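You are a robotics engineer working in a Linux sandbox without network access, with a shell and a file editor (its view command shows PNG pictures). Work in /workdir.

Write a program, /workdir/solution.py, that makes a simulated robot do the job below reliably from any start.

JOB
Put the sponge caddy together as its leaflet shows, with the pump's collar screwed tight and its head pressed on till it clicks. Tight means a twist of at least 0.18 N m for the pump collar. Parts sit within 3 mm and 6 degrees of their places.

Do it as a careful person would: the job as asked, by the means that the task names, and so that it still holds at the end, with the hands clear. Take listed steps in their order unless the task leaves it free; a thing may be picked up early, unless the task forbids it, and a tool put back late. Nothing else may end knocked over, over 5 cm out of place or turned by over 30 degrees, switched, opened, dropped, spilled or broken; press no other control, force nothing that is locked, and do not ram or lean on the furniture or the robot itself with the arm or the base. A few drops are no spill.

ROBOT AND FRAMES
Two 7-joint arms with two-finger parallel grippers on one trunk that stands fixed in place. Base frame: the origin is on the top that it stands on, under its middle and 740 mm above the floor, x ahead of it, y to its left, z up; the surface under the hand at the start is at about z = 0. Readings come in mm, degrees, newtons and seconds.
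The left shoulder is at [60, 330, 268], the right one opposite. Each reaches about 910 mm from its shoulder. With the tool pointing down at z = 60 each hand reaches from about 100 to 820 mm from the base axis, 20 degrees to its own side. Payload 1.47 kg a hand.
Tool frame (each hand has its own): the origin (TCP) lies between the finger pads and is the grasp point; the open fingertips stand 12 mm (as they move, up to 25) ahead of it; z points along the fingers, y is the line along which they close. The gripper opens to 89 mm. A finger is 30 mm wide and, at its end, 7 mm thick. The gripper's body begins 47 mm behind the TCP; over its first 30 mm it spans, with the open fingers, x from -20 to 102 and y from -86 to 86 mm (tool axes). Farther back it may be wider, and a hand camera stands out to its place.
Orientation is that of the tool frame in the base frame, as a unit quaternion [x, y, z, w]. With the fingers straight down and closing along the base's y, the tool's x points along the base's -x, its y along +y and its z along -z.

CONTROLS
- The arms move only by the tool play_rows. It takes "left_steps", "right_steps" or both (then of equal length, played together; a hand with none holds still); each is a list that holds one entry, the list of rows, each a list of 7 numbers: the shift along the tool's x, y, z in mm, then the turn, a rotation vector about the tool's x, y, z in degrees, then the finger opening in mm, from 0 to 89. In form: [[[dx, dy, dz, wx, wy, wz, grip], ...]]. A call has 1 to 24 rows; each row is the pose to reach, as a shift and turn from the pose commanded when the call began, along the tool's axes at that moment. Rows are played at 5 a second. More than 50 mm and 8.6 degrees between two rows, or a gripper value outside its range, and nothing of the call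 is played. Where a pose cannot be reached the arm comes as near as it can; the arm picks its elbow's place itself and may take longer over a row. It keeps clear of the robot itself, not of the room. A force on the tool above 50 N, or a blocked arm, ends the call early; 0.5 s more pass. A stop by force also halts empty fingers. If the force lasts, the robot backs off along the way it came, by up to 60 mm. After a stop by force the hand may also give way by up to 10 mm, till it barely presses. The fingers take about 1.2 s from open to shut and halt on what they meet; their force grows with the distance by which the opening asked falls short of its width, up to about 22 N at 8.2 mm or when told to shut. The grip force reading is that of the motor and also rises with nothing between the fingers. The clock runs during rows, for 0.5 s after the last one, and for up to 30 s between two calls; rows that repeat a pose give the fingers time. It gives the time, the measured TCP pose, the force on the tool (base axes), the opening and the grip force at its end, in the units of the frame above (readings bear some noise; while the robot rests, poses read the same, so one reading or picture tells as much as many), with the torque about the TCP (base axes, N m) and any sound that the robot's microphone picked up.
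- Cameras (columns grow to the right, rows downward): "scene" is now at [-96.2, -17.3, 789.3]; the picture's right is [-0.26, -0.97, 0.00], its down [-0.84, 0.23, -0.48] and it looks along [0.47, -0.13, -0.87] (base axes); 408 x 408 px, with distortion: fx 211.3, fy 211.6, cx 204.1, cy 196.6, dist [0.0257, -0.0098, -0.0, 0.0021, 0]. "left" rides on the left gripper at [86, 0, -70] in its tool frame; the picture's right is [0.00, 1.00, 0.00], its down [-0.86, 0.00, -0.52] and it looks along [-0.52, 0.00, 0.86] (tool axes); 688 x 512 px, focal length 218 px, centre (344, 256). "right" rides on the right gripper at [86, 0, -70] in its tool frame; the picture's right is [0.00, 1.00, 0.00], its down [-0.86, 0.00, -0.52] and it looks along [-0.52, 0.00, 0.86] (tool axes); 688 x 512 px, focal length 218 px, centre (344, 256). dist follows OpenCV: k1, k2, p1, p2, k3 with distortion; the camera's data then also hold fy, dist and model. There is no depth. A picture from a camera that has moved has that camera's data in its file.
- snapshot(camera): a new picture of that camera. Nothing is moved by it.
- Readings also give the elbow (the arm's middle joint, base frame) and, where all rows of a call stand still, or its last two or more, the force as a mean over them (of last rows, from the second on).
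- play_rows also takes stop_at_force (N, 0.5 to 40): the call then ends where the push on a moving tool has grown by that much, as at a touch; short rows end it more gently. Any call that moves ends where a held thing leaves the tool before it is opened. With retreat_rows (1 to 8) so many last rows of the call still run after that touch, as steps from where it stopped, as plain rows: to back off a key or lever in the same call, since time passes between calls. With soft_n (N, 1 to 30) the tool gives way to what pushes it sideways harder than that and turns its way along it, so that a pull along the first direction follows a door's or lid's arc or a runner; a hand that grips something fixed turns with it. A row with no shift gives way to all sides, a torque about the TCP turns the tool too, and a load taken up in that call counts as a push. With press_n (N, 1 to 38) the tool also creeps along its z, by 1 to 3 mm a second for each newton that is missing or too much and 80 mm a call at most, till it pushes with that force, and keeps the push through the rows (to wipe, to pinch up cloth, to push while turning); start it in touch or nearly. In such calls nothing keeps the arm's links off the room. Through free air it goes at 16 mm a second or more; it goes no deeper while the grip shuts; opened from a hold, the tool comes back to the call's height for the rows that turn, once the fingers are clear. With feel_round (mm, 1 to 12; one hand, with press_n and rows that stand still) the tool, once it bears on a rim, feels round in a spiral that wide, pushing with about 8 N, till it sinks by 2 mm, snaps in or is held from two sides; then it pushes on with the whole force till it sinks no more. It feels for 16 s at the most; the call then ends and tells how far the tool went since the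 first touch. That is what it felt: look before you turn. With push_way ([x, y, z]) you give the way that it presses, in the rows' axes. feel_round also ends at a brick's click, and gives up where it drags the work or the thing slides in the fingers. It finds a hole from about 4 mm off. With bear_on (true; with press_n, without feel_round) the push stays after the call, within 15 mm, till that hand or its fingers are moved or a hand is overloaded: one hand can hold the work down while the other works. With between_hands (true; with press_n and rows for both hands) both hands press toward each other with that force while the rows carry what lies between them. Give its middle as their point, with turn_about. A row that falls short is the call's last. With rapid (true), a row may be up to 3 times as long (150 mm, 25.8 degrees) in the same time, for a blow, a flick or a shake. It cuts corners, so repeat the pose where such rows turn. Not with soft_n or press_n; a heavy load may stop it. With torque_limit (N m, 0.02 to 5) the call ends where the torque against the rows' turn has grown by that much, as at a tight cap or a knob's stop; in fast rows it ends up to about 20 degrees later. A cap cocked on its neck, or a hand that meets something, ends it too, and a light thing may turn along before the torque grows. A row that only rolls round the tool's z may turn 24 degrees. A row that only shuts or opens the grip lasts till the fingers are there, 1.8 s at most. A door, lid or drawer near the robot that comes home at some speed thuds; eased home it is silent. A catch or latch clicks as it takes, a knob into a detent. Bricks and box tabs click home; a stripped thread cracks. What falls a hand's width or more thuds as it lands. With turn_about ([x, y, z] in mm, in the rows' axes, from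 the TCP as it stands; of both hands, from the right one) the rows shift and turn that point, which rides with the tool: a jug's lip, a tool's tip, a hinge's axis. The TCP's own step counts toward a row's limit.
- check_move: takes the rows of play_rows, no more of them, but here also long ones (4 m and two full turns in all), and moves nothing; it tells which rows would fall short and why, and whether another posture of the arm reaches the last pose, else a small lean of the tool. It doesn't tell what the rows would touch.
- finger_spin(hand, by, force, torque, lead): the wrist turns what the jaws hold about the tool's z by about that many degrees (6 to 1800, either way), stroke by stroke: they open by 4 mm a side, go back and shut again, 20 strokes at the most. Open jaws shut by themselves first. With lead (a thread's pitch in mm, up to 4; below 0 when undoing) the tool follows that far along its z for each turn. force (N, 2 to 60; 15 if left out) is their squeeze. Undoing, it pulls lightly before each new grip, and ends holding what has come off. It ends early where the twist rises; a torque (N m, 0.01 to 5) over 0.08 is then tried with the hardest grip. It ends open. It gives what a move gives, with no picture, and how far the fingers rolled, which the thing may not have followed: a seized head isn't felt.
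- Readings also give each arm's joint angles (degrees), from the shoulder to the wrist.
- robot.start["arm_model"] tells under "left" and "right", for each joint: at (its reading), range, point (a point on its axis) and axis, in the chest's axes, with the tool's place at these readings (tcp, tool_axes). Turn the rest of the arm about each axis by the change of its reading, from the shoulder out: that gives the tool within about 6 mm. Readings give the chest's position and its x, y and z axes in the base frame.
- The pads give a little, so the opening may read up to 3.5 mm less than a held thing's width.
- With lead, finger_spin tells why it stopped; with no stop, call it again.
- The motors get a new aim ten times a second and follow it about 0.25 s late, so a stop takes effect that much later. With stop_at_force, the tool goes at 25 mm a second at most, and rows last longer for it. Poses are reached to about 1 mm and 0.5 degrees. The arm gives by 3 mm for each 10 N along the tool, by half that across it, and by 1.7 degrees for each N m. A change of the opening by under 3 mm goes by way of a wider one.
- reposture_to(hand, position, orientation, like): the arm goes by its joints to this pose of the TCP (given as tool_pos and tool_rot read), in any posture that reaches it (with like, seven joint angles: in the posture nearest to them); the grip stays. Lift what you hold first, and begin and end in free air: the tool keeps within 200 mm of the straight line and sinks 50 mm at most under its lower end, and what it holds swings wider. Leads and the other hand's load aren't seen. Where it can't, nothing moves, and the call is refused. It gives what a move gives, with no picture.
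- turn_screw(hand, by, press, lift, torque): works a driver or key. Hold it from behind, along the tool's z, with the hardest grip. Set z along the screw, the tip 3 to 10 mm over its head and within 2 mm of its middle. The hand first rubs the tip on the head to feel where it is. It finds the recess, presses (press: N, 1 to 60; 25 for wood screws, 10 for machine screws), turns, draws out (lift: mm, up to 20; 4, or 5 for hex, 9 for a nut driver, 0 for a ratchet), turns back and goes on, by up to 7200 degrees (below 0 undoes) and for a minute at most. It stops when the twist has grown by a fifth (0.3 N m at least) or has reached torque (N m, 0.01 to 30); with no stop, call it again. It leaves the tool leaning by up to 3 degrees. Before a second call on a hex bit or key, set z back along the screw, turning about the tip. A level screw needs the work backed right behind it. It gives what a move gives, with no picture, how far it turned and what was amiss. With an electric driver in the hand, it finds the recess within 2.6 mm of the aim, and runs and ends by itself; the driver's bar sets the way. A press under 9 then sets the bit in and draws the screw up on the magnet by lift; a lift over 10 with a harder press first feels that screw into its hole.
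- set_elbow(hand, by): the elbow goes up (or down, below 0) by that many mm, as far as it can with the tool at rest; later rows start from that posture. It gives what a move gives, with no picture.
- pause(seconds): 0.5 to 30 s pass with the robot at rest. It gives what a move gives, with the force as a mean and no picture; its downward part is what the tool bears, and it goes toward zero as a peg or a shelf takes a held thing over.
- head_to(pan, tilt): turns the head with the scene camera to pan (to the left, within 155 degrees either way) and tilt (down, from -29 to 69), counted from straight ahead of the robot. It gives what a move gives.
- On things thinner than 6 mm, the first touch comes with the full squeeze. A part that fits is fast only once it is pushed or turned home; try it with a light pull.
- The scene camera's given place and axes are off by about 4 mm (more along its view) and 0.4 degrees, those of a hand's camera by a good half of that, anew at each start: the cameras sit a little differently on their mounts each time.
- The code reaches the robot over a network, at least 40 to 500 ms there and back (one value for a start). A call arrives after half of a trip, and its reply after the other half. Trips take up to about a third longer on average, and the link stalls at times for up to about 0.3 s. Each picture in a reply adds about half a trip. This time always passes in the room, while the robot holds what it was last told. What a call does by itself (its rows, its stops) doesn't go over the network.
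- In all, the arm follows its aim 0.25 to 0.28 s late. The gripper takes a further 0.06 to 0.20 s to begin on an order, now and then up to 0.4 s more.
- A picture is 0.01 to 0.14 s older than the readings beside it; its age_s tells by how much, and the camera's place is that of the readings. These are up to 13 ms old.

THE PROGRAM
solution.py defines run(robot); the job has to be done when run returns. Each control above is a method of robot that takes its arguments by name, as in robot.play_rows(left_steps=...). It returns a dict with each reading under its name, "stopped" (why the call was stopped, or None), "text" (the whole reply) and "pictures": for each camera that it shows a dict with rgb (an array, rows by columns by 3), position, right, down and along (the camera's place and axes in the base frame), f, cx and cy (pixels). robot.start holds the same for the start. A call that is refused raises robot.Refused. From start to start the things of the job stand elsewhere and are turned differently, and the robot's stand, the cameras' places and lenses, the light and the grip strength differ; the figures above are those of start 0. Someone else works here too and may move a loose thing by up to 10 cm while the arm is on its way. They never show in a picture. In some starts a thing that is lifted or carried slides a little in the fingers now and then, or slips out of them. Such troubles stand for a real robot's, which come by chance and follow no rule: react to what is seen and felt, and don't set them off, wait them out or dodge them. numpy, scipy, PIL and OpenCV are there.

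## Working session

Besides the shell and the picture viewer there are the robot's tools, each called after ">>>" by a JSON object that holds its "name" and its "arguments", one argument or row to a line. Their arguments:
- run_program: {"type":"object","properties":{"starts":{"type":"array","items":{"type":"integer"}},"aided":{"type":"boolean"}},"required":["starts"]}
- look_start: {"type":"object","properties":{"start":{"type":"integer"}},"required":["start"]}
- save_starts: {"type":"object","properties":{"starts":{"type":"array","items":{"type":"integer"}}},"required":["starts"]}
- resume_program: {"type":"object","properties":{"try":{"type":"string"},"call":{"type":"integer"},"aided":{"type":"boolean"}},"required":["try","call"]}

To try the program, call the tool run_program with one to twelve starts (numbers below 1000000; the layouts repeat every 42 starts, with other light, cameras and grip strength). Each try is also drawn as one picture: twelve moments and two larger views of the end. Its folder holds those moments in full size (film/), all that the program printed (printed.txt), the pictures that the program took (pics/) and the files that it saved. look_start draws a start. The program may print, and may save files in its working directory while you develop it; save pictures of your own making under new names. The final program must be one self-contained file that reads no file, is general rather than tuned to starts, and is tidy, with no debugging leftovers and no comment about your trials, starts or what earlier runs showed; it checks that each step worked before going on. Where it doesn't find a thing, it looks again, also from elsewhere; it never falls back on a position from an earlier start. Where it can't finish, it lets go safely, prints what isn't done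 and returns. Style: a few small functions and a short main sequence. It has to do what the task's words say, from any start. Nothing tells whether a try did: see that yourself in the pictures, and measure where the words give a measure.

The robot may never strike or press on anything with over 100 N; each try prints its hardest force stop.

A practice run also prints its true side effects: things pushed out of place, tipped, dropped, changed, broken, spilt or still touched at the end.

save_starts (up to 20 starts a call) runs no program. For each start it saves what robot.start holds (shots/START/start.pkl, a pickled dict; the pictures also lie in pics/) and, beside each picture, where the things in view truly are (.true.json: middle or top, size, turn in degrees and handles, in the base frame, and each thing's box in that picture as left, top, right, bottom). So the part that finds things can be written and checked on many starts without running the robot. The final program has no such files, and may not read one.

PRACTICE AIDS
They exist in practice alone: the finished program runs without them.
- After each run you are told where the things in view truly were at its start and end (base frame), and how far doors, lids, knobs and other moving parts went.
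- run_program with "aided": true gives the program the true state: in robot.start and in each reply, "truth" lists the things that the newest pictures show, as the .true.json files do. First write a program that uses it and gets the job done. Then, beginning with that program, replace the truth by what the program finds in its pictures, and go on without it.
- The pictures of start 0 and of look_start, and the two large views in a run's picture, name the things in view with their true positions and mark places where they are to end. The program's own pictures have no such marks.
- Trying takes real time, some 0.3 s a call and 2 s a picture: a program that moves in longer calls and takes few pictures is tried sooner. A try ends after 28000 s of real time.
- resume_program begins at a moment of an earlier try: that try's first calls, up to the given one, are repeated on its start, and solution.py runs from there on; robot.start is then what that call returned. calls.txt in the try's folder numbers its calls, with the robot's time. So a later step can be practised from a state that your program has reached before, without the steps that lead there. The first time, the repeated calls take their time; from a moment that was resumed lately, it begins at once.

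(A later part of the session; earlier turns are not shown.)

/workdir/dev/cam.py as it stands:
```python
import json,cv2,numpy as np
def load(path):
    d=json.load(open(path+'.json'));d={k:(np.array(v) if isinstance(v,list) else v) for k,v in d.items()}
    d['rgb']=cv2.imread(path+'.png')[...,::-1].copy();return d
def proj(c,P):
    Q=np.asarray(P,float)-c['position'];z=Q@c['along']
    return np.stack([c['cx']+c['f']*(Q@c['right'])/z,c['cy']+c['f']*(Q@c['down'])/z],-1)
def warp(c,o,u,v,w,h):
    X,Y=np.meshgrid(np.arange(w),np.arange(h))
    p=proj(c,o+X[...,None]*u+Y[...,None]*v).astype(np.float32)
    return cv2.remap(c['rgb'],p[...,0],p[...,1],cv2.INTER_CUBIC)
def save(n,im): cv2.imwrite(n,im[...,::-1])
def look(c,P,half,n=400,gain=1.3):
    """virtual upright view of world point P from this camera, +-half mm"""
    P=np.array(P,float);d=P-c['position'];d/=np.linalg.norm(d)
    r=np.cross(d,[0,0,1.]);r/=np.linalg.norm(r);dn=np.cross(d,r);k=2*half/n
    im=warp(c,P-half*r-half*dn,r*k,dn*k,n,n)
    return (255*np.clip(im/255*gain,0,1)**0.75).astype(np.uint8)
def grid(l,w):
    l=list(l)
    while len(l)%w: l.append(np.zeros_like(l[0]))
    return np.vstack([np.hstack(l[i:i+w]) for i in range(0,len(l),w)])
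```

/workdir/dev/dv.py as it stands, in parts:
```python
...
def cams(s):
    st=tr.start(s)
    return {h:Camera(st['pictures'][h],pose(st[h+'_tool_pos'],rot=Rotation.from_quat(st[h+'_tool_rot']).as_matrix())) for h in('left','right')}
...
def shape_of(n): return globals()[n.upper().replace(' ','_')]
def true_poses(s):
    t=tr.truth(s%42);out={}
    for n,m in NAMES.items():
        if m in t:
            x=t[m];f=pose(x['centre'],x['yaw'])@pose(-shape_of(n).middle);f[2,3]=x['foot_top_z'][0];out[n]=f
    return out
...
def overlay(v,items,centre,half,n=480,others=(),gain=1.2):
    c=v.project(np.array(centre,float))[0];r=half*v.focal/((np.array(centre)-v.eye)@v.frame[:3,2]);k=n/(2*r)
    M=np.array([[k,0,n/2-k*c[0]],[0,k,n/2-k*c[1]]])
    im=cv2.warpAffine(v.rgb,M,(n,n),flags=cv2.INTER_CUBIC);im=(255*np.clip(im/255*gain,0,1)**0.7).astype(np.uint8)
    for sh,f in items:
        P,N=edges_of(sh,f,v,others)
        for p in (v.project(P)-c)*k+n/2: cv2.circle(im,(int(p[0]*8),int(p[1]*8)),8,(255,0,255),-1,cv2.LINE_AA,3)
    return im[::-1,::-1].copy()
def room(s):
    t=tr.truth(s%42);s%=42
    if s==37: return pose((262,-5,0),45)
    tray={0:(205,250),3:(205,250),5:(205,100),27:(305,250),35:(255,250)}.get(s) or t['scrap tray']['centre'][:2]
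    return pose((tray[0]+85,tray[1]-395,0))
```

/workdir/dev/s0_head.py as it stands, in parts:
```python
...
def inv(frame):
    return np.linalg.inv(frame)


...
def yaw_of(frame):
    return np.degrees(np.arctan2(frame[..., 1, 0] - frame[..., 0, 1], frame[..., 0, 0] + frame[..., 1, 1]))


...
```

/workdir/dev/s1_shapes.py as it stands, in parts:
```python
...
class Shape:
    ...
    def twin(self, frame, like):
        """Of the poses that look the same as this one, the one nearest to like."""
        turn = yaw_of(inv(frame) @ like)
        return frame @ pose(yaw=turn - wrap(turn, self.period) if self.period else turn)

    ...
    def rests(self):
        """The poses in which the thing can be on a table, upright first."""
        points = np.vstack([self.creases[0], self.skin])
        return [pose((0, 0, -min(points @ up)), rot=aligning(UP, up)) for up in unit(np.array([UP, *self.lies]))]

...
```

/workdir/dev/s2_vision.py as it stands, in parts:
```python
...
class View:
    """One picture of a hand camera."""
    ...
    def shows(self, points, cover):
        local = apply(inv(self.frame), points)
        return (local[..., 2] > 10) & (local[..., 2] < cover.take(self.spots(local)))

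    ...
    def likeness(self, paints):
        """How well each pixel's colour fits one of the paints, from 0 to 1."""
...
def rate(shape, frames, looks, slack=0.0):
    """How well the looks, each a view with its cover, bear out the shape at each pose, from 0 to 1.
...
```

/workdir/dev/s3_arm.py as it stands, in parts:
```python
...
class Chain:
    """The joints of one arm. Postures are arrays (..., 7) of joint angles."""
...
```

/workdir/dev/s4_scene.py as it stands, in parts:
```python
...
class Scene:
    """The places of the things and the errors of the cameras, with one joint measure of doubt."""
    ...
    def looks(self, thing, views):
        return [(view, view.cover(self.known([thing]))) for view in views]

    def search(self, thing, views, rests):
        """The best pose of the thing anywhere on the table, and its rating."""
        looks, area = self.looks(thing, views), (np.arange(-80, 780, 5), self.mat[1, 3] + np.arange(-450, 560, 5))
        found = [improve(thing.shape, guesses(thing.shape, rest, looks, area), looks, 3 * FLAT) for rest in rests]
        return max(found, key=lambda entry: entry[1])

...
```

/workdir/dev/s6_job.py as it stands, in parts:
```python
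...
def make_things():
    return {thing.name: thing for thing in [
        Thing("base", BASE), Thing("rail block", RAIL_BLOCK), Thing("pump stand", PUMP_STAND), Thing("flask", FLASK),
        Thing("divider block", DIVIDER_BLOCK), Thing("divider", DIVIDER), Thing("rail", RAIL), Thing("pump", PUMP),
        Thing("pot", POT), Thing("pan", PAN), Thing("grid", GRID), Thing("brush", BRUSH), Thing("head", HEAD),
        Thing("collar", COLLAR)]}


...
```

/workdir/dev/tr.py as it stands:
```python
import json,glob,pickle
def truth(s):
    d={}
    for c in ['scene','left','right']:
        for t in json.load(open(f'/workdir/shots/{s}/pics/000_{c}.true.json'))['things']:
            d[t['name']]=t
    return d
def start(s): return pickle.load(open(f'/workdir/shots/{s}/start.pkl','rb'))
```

>>> {"name": "run_program", "arguments": {
  "starts": [0,2,5,13,27,37]
}}

```text
start 0: the program ran to its end; ended at 50 s after 27 calls; force stops 0; side effects: none; picture: runs/018_start0/film.png
truly, at the start (base frame, mm): caddy base middle [260.0, -127.0, 27.0], turned 177.0 degrees; drip pan middle [181.0, -336.0, 11.0], turned -89.0 degrees; drain grid middle [330.0, -340.0, 16.0], turned -88.0 degrees; sponge divider middle [434.0, -392.0, 30.0], turned -78.0 degrees; soap flask middle [325.0, -230.0, 56.0], turned -167.0 degrees; pump unit middle [404.0, 27.0, 76.0], turned -92.0 degrees; brush pot middle [178.0, -18.0, 24.0], turned -110.0 degrees; knob brush middle [307.0, 54.0, 40.0], turned 92.0 degrees; rail bow middle [424.0, -152.0, 75.0], turned -91.0 degrees; pump collar middle [334.0, 179.0, 10.0], turned -82.0 degrees; pump head middle [235.0, 75.0, 11.0], turned 117.0 degrees; slotted block middle [434.0, -392.0, 11.0], turned -78.0 degrees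; turned pump stand middle [404.0, 27.0, 50.0], turned -92.0 degrees; leaflet middle [577.0, -133.0, 133.0], turned -91.0 degrees; long drilled block middle [425.0, -152.0, 17.0], turned -91.0 degrees
truly, at the end (base frame, mm): caddy base middle [260.0, -127.0, 27.0], turned 177.0 degrees; drip pan middle [181.0, -336.0, 11.0], turned -89.0 degrees; drain grid middle [330.0, -340.0, 16.0], turned -88.0 degrees; sponge divider middle [434.0, -392.0, 30.0], turned -78.0 degrees; soap flask middle [325.0, -230.0, 56.0], turned -167.0 degrees; pump unit middle [404.0, 27.0, 76.0], turned -92.0 degrees; brush pot middle [178.0, -18.0, 24.0], turned -110.0 degrees; knob brush middle [307.0, 54.0, 40.0], turned 92.0 degrees; rail bow middle [424.0, -152.0, 75.0], turned -91.0 degrees; pump collar middle [334.0, 179.0, 10.0], turned -82.0 degrees; pump head middle [235.0, 75.0, 11.0], turned 117.0 degrees; slotted block middle [434.0, -392.0, 11.0], turned -78.0 degrees; long drilled block middle [425.0, -152.0, 17.0], turned -91.0 degrees; leaflet middle [577.0, -133.0, 133.0], turned -91.0 degrees
mat [ 290. -144.] {'left': [-50.0, -21.0, 0.0, 84.0, -0.0, 117.0, -0.0], 'right': [-10.0, -21.0, -0.0, 84.0, -0.0, 117.0, -0.0]}
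(-20, 250, 90) ['right'] [230. 191. 375.]
(-20, 130, -90) ['right'] [ 310. -101.  374.]
(-20, -60, 90) ['left'] [ 231. -117.  375.]
(-20, -170, -90) ['right'] [ 310. -400.  375.]

start 2: the program ran to its end; ended at 39 s after 23 calls; force stops 0; side effects: none; picture: runs/018_start2/film.png
truly, at the start (base frame, mm): caddy base middle [422.0, -379.0, 27.0], turned -90.0 degrees; drip pan middle [164.0, -459.0, 11.0], turned -73.0 degrees; drain grid middle [374.0, -601.0, 16.0], turned 125.0 degrees; sponge divider middle [488.0, -586.0, 30.0], turned -78.0 degrees; soap flask middle [206.0, -324.0, 56.0], turned -59.0 degrees; pump unit middle [535.0, -206.0, 76.0], turned -101.0 degrees; brush pot middle [493.0, -65.0, 24.0], turned -86.0 degrees; knob brush middle [294.0, -378.0, 40.0], turned -42.0 degrees; rail bow middle [524.0, -410.0, 75.0], turned -90.0 degrees; pump collar middle [411.0, -73.0, 10.0], turned -92.0 degrees; pump head middle [241.0, -236.0, 11.0], turned -108.0 degrees; scrap tray middle [305.0, 0.0, 11.0], turned 0.0 degrees; turned pump stand middle [535.0, -206.0, 50.0], turned -101.0 degrees; slotted block middle [488.0, -586.0, 11.0], turned -78.0 degrees
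truly, at the end (base frame, mm): caddy base middle [422.0, -379.0, 27.0], turned -90.0 degrees; drip pan middle [164.0, -459.0, 11.0], turned -73.0 degrees; drain grid middle [374.0, -601.0, 16.0], turned 125.0 degrees; sponge divider middle [488.0, -586.0, 30.0], turned -78.0 degrees; soap flask middle [206.0, -324.0, 56.0], turned -59.0 degrees; pump unit middle [535.0, -206.0, 76.0], turned -101.0 degrees; brush pot middle [493.0, -65.0, 24.0], turned -86.0 degrees; knob brush middle [294.0, -378.0, 40.0], turned -42.0 degrees; rail bow middle [524.0, -410.0, 75.0], turned -90.0 degrees; pump collar middle [411.0, -73.0, 10.0], turned -92.0 degrees; pump head middle [241.0, -236.0, 11.0], turned -108.0 degrees; slotted block middle [488.0, -586.0, 11.0], turned -78.0 degrees; long drilled block middle [525.0, -410.0, 17.0], turned -90.0 degrees; leaflet middle [687.0, -386.0, 133.0], turned -90.0 degrees
mat [ 392. -394.] {'left': [-50.0, -21.0, -0.0, 84.0, 0.0, 117.0, 0.0], 'right': [-50.0, -21.0, 0.0, 84.0, -0.0, 117.0, -0.0]}
(-20, 250, 90) ['right'] [334. -59. 375.]
(-20, 130, -90) ['right'] [ 412. -350.  375.]
(-20, -60, 90) ['right'] [ 332. -368.  376.]
(-20, -170, -90) ['right'] [ 410. -650.  375.]

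start 5: the program ran to its end; ended at 37 s after 23 calls; force stops 0; side effects: none; picture: runs/018_start5/film.png
truly, at the start (base frame, mm): caddy base middle [311.0, -284.0, 27.0], turned -95.0 degrees; drip pan middle [51.0, -525.0, 11.0], turned 79.0 degrees; drain grid middle [245.0, -534.0, 16.0], turned 30.0 degrees; sponge divider middle [399.0, -509.0, 30.0], turned -111.0 degrees; soap flask middle [179.0, -295.0, 56.0], turned 79.0 degrees; pump unit middle [342.0, -112.0, 76.0], turned -87.0 degrees; brush pot middle [116.0, -49.0, 24.0], turned -65.0 degrees; knob brush middle [361.0, 22.0, 40.0], turned -92.0 degrees; rail bow middle [427.0, -314.0, 75.0], turned -92.0 degrees; pump collar middle [198.0, -209.0, 10.0], turned 1.0 degrees; pump head middle [115.0, -187.0, 11.0], turned 114.0 degrees; turned pump stand middle [342.0, -112.0, 50.0], turned -87.0 degrees; leaflet middle [578.0, -263.0, 133.0], turned -90.0 degrees; slotted block middle [399.0, -509.0, 11.0], turned -111.0 degrees; leaflet middle [564.0, 285.0, 133.0], turned -90.0 degrees; long drilled block middle [428.0, -314.0, 17.0], turned -92.0 degrees
truly, at the end (base frame, mm): caddy base middle [311.0, -284.0, 27.0], turned -95.0 degrees; drip pan middle [51.0, -525.0, 11.0], turned 79.0 degrees; drain grid middle [245.0, -534.0, 16.0], turned 30.0 degrees; sponge divider middle [399.0, -509.0, 30.0], turned -111.0 degrees; soap flask middle [179.0, -295.0, 56.0], turned 79.0 degrees; pump unit middle [342.0, -112.0, 76.0], turned -87.0 degrees; brush pot middle [116.0, -49.0, 24.0], turned -65.0 degrees; knob brush middle [361.0, 22.0, 40.0], turned -92.0 degrees; rail bow middle [427.0, -314.0, 75.0], turned -92.0 degrees; pump collar middle [198.0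, -209.0, 10.0], turned 1.0 degrees; pump head middle [115.0, -187.0, 11.0], turned 114.0 degrees; slotted block middle [399.0, -509.0, 11.0], turned -111.0 degrees; long drilled block middle [428.0, -314.0, 17.0], turned -92.0 degrees
mat [ 288. -294.] {'left': [-50.0, -21.0, -0.0, 84.0, 0.0, 117.0, 0.0], 'right': [-40.0, -21.0, 0.0, 84.0, 0.0, 117.0, 0.0]}
(-20, 250, 90) ['right'] [230.  43. 375.]
(-20, 130, -90) ['right'] [ 309. -250.  375.]
(-20, -60, 90) ['right'] [ 228. -267.  375.]
(-20, -170, -90) ['right'] [ 307. -549.  375.]

start 13: the program ran to its end; ended at 38 s after 24 calls; force stops 0; side effects: none; picture: runs/018_start13/film.png
truly, at the start (base frame, mm): caddy base middle [225.0, -176.0, 27.0], turned 57.0 degrees; drip pan middle [228.0, -410.0, 11.0], turned -44.0 degrees; drain grid middle [483.0, -471.0, 16.0], turned -40.0 degrees; sponge divider middle [417.0, -361.0, 30.0], turned -80.0 degrees; soap flask middle [386.0, -282.0, 56.0], turned 76.0 degrees; pump unit middle [430.0, 4.0, 76.0], turned -119.0 degrees; brush pot middle [426.0, -163.0, 24.0], turned 138.0 degrees; knob brush middle [323.0, 104.0, 40.0], turned -158.0 degrees; rail bow middle [521.0, -198.0, 75.0], turned -90.0 degrees; pump collar middle [191.0, 43.0, 10.0], turned -173.0 degrees; pump head middle [301.0, 11.0, 11.0], turned 103.0 degrees; turned pump stand middle [430.0, 4.0, 50.0], turned -119.0 degrees; long drilled block middle [522.0, -198.0, 17.0], turned -90.0 degrees; slotted block middle [417.0, -361.0, 11.0], turned -80.0 degrees; leaflet middle [678.0, -230.0, 133.0], turned -90.0 degrees; scrap tray middle [305.0, 200.0, 11.0], turned 0.0 degrees
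truly, at the end (base frame, mm): caddy base middle [225.0, -176.0, 27.0], turned 57.0 degrees; drip pan middle [228.0, -410.0, 11.0], turned -44.0 degrees; drain grid middle [483.0, -471.0, 16.0], turned -40.0 degrees; sponge divider middle [417.0, -361.0, 30.0], turned -80.0 degrees; soap flask middle [386.0, -282.0, 56.0], turned 76.0 degrees; pump unit middle [430.0, 4.0, 76.0], turned -119.0 degrees; brush pot middle [426.0, -163.0, 24.0], turned 138.0 degrees; knob brush middle [323.0, 104.0, 40.0], turned -158.0 degrees; rail bow middle [521.0, -198.0, 75.0], turned -90.0 degrees; pump collar middle [191.0, 43.0, 10.0], turned -173.0 degrees; pump head middle [301.0, 11.0, 11.0], turned 103.0 degrees; slotted block middle [417.0, -361.0, 11.0], turned -80.0 degrees; long drilled block middle [522.0, -198.0, 17.0], turned -90.0 degrees; leaflet middle [678.0, -230.0, 133.0], turned -90.0 degrees
mat [ 392. -195.] {'left': [-50.0, -21.0, -0.0, 84.0, 0.0, 117.0, -0.0], 'right': [-20.0, -21.0, -0.0, 84.0, 0.0, 117.0, -0.0]}
(-20, 250, 90) ['right'] [335. 140. 374.]
(-20, 130, -90) ['right'] [ 413. -151.  375.]
(-20, -60, 90) ['right'] [ 332. -169.  375.]
(-20, -170, -90) ['right'] [ 411. -450.  375.]

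start 27: the program ran to its end; ended at 40 s after 23 calls; force stops 0; side effects: none; picture: runs/018_start27/film.png
truly, at the start (base frame, mm): caddy base middle [401.0, -114.0, 27.0], turned -90.0 degrees; drip pan middle [213.0, -324.0, 11.0], turned 2.0 degrees; drain grid middle [419.0, -415.0, 16.0], turned 5.0 degrees; sponge divider middle [526.0, -391.0, 30.0], turned -93.0 degrees; soap flask middle [422.0, -278.0, 56.0], turned 170.0 degrees; pump unit middle [441.0, 66.0, 76.0], turned -89.0 degrees; brush pot middle [195.0, -72.0, 24.0], turned 51.0 degrees; knob brush middle [173.0, 89.0, 40.0], turned 13.0 degrees; rail bow middle [525.0, -159.0, 75.0], turned -91.0 degrees; pump collar middle [287.0, 114.0, 10.0], turned 179.0 degrees; pump head middle [164.0, 6.0, 11.0], turned 32.0 degrees; turned pump stand middle [441.0, 66.0, 50.0], turned -89.0 degrees; leaflet middle [683.0, -154.0, 133.0], turned -91.0 degrees; long drilled block middle [526.0, -159.0, 17.0], turned -91.0 degrees; slotted block middle [526.0, -391.0, 11.0], turned -93.0 degrees
truly, at the end (base frame, mm): caddy base middle [401.0, -114.0, 27.0], turned -90.0 degrees; drip pan middle [213.0, -324.0, 11.0], turned 2.0 degrees; drain grid middle [419.0, -415.0, 16.0], turned 5.0 degrees; sponge divider middle [526.0, -391.0, 30.0], turned -93.0 degrees; soap flask middle [422.0, -278.0, 56.0], turned 170.0 degrees; pump unit middle [441.0, 66.0, 76.0], turned -89.0 degrees; brush pot middle [195.0, -72.0, 24.0], turned 51.0 degrees; knob brush middle [173.0, 89.0, 40.0], turned 13.0 degrees; rail bow middle [525.0, -159.0, 75.0], turned -91.0 degrees; pump collar middle [287.0, 114.0, 10.0], turned 179.0 degrees; pump head middle [164.0, 6.0, 11.0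], turned 32.0 degrees; slotted block middle [526.0, -391.0, 11.0], turned -93.0 degrees; long drilled block middle [526.0, -159.0, 17.0], turned -91.0 degrees; leaflet middle [683.0, -154.0, 133.0], turned -91.0 degrees
mat [ 390. -144.] {'left': [-50.0, -21.0, -0.0, 84.0, 0.0, 117.0, 0.0], 'right': [-10.0, -21.0, 0.0, 84.0, 0.0, 117.0, -0.0]}
(-20, 250, 90) ['right'] [332. 191. 375.]
(-20, 130, -90) ['right'] [ 410. -100.  375.]
(-20, -60, 90) ['right'] [ 360. -118.  375.]
(-20, -170, -90) ['right'] [ 408. -400.  375.]

start 37: the program ran to its end; ended at 47 s after 29 calls; force stops 0; side effects: none; picture: runs/018_start37/film.png
truly, at the start (base frame, mm): caddy base middle [253.0, 40.0, 27.0], turned -42.0 degrees; drip pan middle [292.0, -319.0, 11.0], turned 105.0 degrees; drain grid middle [354.0, -119.0, 16.0], turned -41.0 degrees; sponge divider middle [498.0, -103.0, 30.0], turned -11.0 degrees; soap flask middle [138.0, 199.0, 56.0], turned -123.0 degrees; pump unit middle [212.0, 249.0, 76.0], turned -54.0 degrees; brush pot middle [232.0, -140.0, 24.0], turned -153.0 degrees; knob brush middle [186.0, -59.0, 40.0], turned -81.0 degrees; rail bow middle [347.0, 111.0, 75.0], turned -49.0 degrees; pump collar middle [-15.0, 92.0, 10.0], turned 154.0 degrees; pump head middle [83.0, -173.0, 11.0], turned 157.0 degrees; leaflet middle [476.0, 201.0, 133.0], turned -45.0 degrees; long drilled block middle [348.0, 112.0, 17.0], turned -49.0 degrees; turned pump stand middle [212.0, 249.0, 50.0], turned -54.0 degrees; slotted block middle [498.0, -103.0, 11.0], turned -11.0 degrees
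truly, at the end (base frame, mm): caddy base middle [253.0, 40.0, 27.0], turned -42.0 degrees; drip pan middle [292.0, -319.0, 11.0], turned 105.0 degrees; drain grid middle [354.0, -119.0, 16.0], turned -41.0 degrees; sponge divider middle [498.0, -103.0, 30.0], turned -11.0 degrees; soap flask middle [138.0, 199.0, 56.0], turned -123.0 degrees; pump unit middle [212.0, 249.0, 76.0], turned -54.0 degrees; brush pot middle [232.0, -140.0, 24.0], turned -153.0 degrees; knob brush middle [186.0, -59.0, 40.0], turned -81.0 degrees; rail bow middle [347.0, 111.0, 75.0], turned -49.0 degrees; pump collar middle [-15.0, 92.0, 10.0], turned 154.0 degrees; pump head middle [83.0, -173.0, 11.0], turned 157.0 degrees; slotted block middle [498.0, -103.0, 11.0], turned -11.0 degrees; long drilled block middle [348.0, 112.0, 17.0], turned -49.0 degrees; leaflet middle [476.0, 201.0, 133.0], turned -45.0 degrees
mat [268.   2.] {'left': [0.0, -21.0, 0.0, 84.0, -0.0, 117.0, -0.0], 'right': [20.0, -21.0, 0.0, 84.0, -0.0, 117.0, 0.0]}
the right arm refused a move: it found no way there; nothing moved
the right arm refused a move: it found no way there; nothing moved
(-20, 250, 90) ['left'] [ 52. 175. 374.]
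(-20, 130, -90) ['left'] [251.  47. 374.]
(-20, -60, 90) ['right'] [208. -21. 375.]
(-20, -170, -90) ['right'] [ 462. -165.  376.]
```

```bash
cd /workdir/dev; ls ../runs/018_start0 ../runs/018_start0/pics; cat ../runs/018_start37/calls.txt | cut -c1-260 | head -12; python3 - <<'E'
from dv import *
fs=sorted(glob.glob('/workdir/runs/018_start13/pics/*.png'))
fs=[f for f in fs if '000_' not in f][::2]
save('a.png',mosaic([cv2.imread(f)[...,::-1] for f in fs],2))
E
```

```text
../runs/018_start0:
calls.txt
film
film.png
pics
printed.txt
solution.py

../runs/018_start0/pics:
000_left.json
000_left.png
000_right.json
000_right.png
000_scene.json
000_scene.png
008_right.json
008_right.png
010_right.json
010_right.png
014_right.json
014_right.png
016_right.json
016_right.png
023_left.json
023_left.png
025_left.json
025_left.png
032_right.json
032_right.png
034_right.json
034_right.png
1 2.8 s play_rows
2 6.6 s reposture_to
3 7.8 s play_rows
4 12.3 s reposture_to
5 13.6 s play_rows
6 17.6 s reposture_to
7 18.9 s play_rows
8 19.1 s snapshot
9 21.0 s play_rows
10 21.2 s snapshot
11 25.9 s reposture_to
12 27.2 s play_rows
```

View /workdir/dev/a.png

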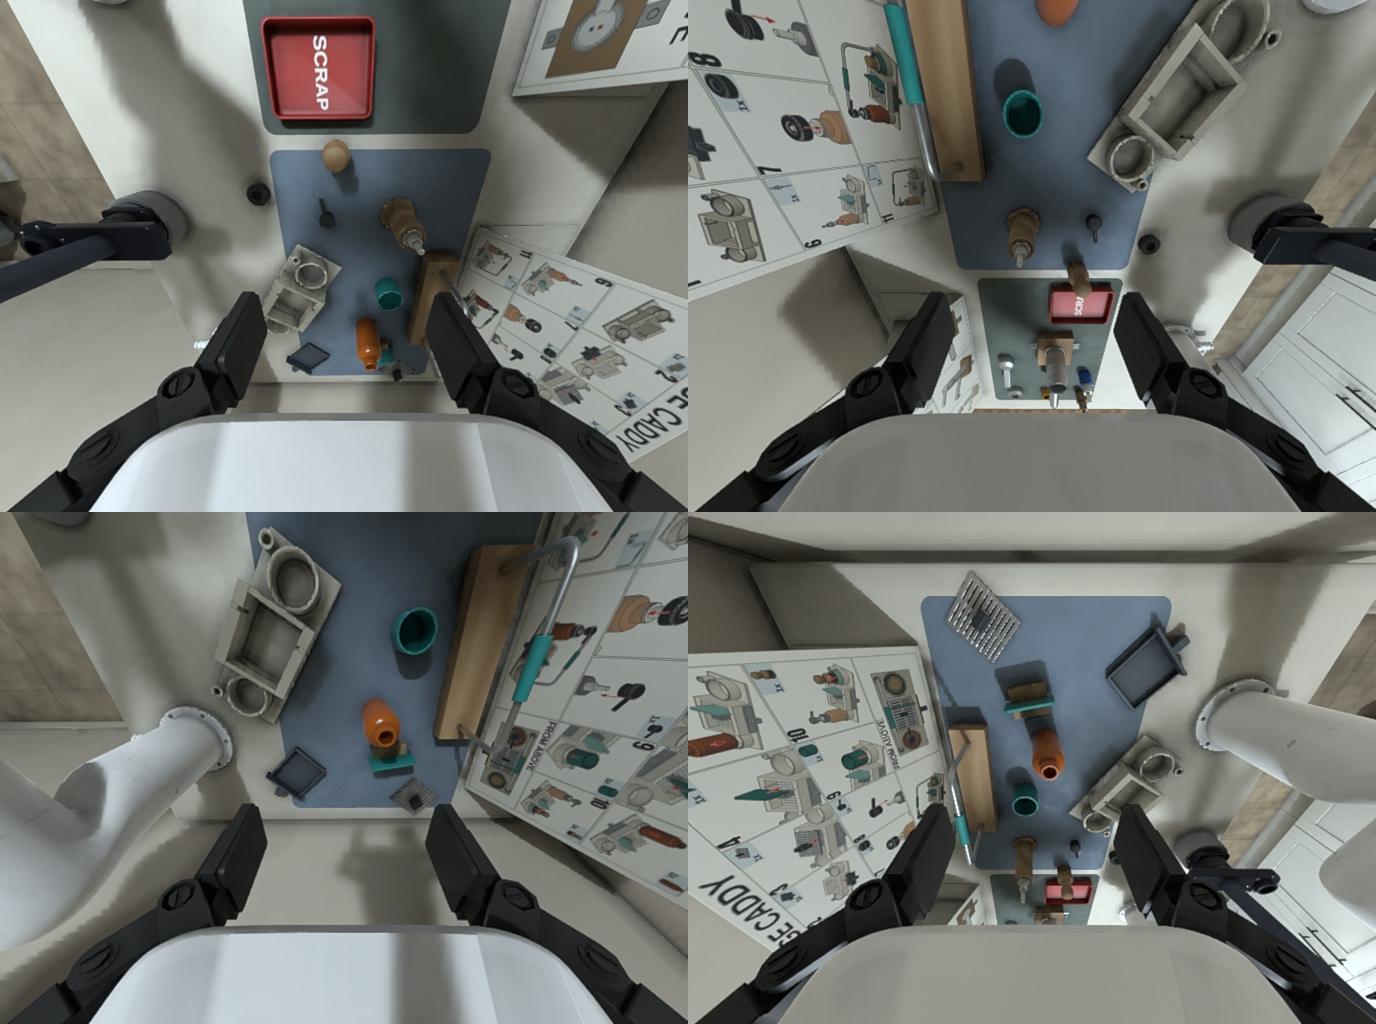

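```bash
cd /workdir/dev; cat >> dv.py <<'E'
def run_dir(run,s): return glob.glob(f'/workdir/runs/{run:03d}_start{s}')[0]
def run_start(run,s):
    d=run_dir(run,s);st=tr.start(s if os.path.exists(f'/workdir/shots/{s}') else s%42)
    return st
def survey_views(run,s,count=8):
    d=run_dir(run,s);cm=cams(s)
    fs=[f[:-4] for f in sorted(glob.glob(d+'/pics/*.png')) if '000_' not in f and 'scene' not in f][:count]
    return cm,[View(load(f),cm[f.split('_')[-1]],89) for f in fs]
class A_:
    def __init__(s,st,name,cam): s.name,s.camera,s.chain,s.load=name,cam,Chain(st,name),None
def offline_scene(run,s):
    cm,views=survey_views(run,s);st=tr.start(s)
    things=make_things();sc=Scene([A_(st,h,cm[h]) for h in cm],list(things.values()),room(s))
    return sc,things,views
def err(th,T):
    f=th.shape.twin(th.pose,T);return np.append((f-T)[:3,3],yaw_of(inv(T)@f)).round(1)
E
cat > t9.py <<'E'
from dv import *
for s in map(int,sys.argv[1:]):
    sc,things,views=offline_scene(18,s);TP=true_poses(s);t0=time.time()
    for n,th in things.items():
        if n in('divider','rail','pump'): th.pose=TP.get(n);continue
        t=time.time()
        f,score=sc.search(th,views,th.shape.rests[:1]);th.pose=f
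        T=TP.get(n,f);looks=sc.looks(th,views)
        print(s,f'{n:14s}',err(th,T),round(score,2),'true',rate(th.shape,T[None],looks)[0].round(2),rate(th.shape,T[None],looks)[1].round(1),round(time.time()-t,1))
E
python3 t9.py 13 0
```

```text
Traceback (most recent call last):
  File "/workdir/dev/t9.py", line 7, in <module>
    f,score=sc.search(th,views,th.shape.rests[:1]);th.pose=f
            ~~~~~~~~~^^^^^^^^^^^^^^^^^^^^^^^^^^^^^
  File "/workdir/dev/s4_scene.py", line 97, in search
    found = [improve(thing.shape, guesses(thing.shape, rest, looks, area), looks, 3 * FLAT) for rest in rests]
                                  ~~~~~~~^^^^^^^^^^^^^^^^^^^^^^^^^^^^^^^^
  File "/workdir/dev/s2_vision.py", line 192, in guesses
    frames = frames[np.argsort(-rate(shape, frames, looks, 2.5)[0])[:600]]
                                ~~~~^^^^^^^^^^^^^^^^^^^^^^^^^^^
  File "/workdir/dev/s2_vision.py", line 126, in rate
    middles = apply(placed, shape.middle)[:, 0]
              ~~~~~^^^^^^^^^^^^^^^^^^^^^^
  File "/workdir/dev/s0_head.py", line 67, in apply
    return np.asarray(points) @ np.swapaxes(frame[..., :3, :3], -1, -2) + frame[..., None, :3, 3]
           ~~~~~~~~~~~~~~~~~~~~~~~~~~~~~~~~~~~~~~~~~~~~~~~~~~~~~~~~~~~~~^~~~~~~~~~~~~~~~~~~~~~~~~
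numpy._core._exceptions._ArrayMemoryError: Unable to allocate 76.0 GiB for an array with shape (58320, 58320, 3) and data type float64
```

```bash
cd /workdir/dev; sed -i 's/return np.asarray(points) @ np.swapaxes/return np.atleast_2d(points) @ np.swapaxes/' s0_head.py; python3 t9.py 13 0
```

```text
13 base           [ 2.4 -2.  -0.1 -0.3] 0.51 true [0.47] [7.3] 6.7
13 rail block     [-1.   0.  -0.   0.4] 0.71 true [0.64] [7.2] 1.6
13 pump stand     [-0.8  1.6  0.   0. ] 0.55 true [0.5] [6.] 0.5
13 flask          [0.6 1.1 0.  0. ] 0.63 true [0.6] [6.3] 0.7
13 divider block  [-47.6 685.9  -0.  -14.5] 0.41 true [0.24] [4.8] 0.9
13 pot            [-0.1 -0.4 -0.1  0. ] 0.63 true [0.6] [8.] 0.7
13 pan            [ 2.6 -0.   0.   0. ] 0.55 true [0.51] [6.] 3.3
13 grid           [-203.6  346.1    0.   -84.4] 0.45 true [0.47] [5.7] 1.8
13 brush          [-0.5 -1.2 -0.   0. ] 0.57 true [0.54] [6.] 0.6
13 head           [ 0.5 -0.9 -0.  -0.2] 0.61 true [0.59] [6.] 1.0
13 collar         [ 2.  0.  0. -0.] 0.69 true [0.63] [5.3] 0.4
0 base           [   0.4    0.6   -0.  -179.8] 0.57 true [0.53] [8.] 5.1
0 rail block     [ 1.9  8.1 -0.   0.1] 0.58 true [0.58] [7.1] 1.6
0 pump stand     [ 0.9 -1.2 -0.  -0. ] 0.59 true [0.55] [5.5] 0.4
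0 flask          [ 0.4  0.6  0.  -0. ] 0.65 true [0.62] [6.1] 0.5
0 divider block  [ -9.9 139.9  -0.  -11.5] 0.41 true [0.34] [6.] 0.8
0 pot            [ 0.3  1.6  0.  -0. ] 0.59 true [0.56] [7.3] 0.6
0 pan            [ 0.8  0.9  0.  -1.5] 0.51 true [0.49] [6.] 4.0
0 grid           [-137.2  225.5    0.1   -7.1] 0.42 true [0.5] [4.5] 1.8
0 brush          [ 0.6  0.7 -0.   0. ] 0.57 true [0.52] [6.] 0.6
0 head           [  89.3 -401.4   -0.1   34.9] 0.41 true [0.34] [6.] 1.0
0 collar         [ 0.7  0.8 -0.  -0. ] 0.51 true [0.46] [5.7] 0.4
```

```bash
cd /workdir/dev; cat > t10.py <<'E'
from dv import *
ims=[]
for s,n in ((0,'head'),(0,'grid'),(13,'divider block'),(2,'head')):
    sc,things,views=offline_scene(18,s);TP=true_poses(s)
    vs=[v for v in views[::2] if v.shows(TP[n][None,:3,3],v.own_cover)[0]][:3]
    for v in (vs+vs+vs)[:3]:
        ims.append(overlay(v,[(shape_of(n),TP[n])],TP[n][:3,3],70,220))
        w=View.__new__(View);w.__dict__=dict(v.__dict__);w.rgb=np.repeat((255*v.likeness(shape_of(n).paints[:1])).astype(np.uint8)[...,None],3,2)
        ims.append(overlay(w,[],TP[n][:3,3],70,220))
save('a.png',mosaic(ims,6))
E
python3 t10.py
```

```text
(no output)
```

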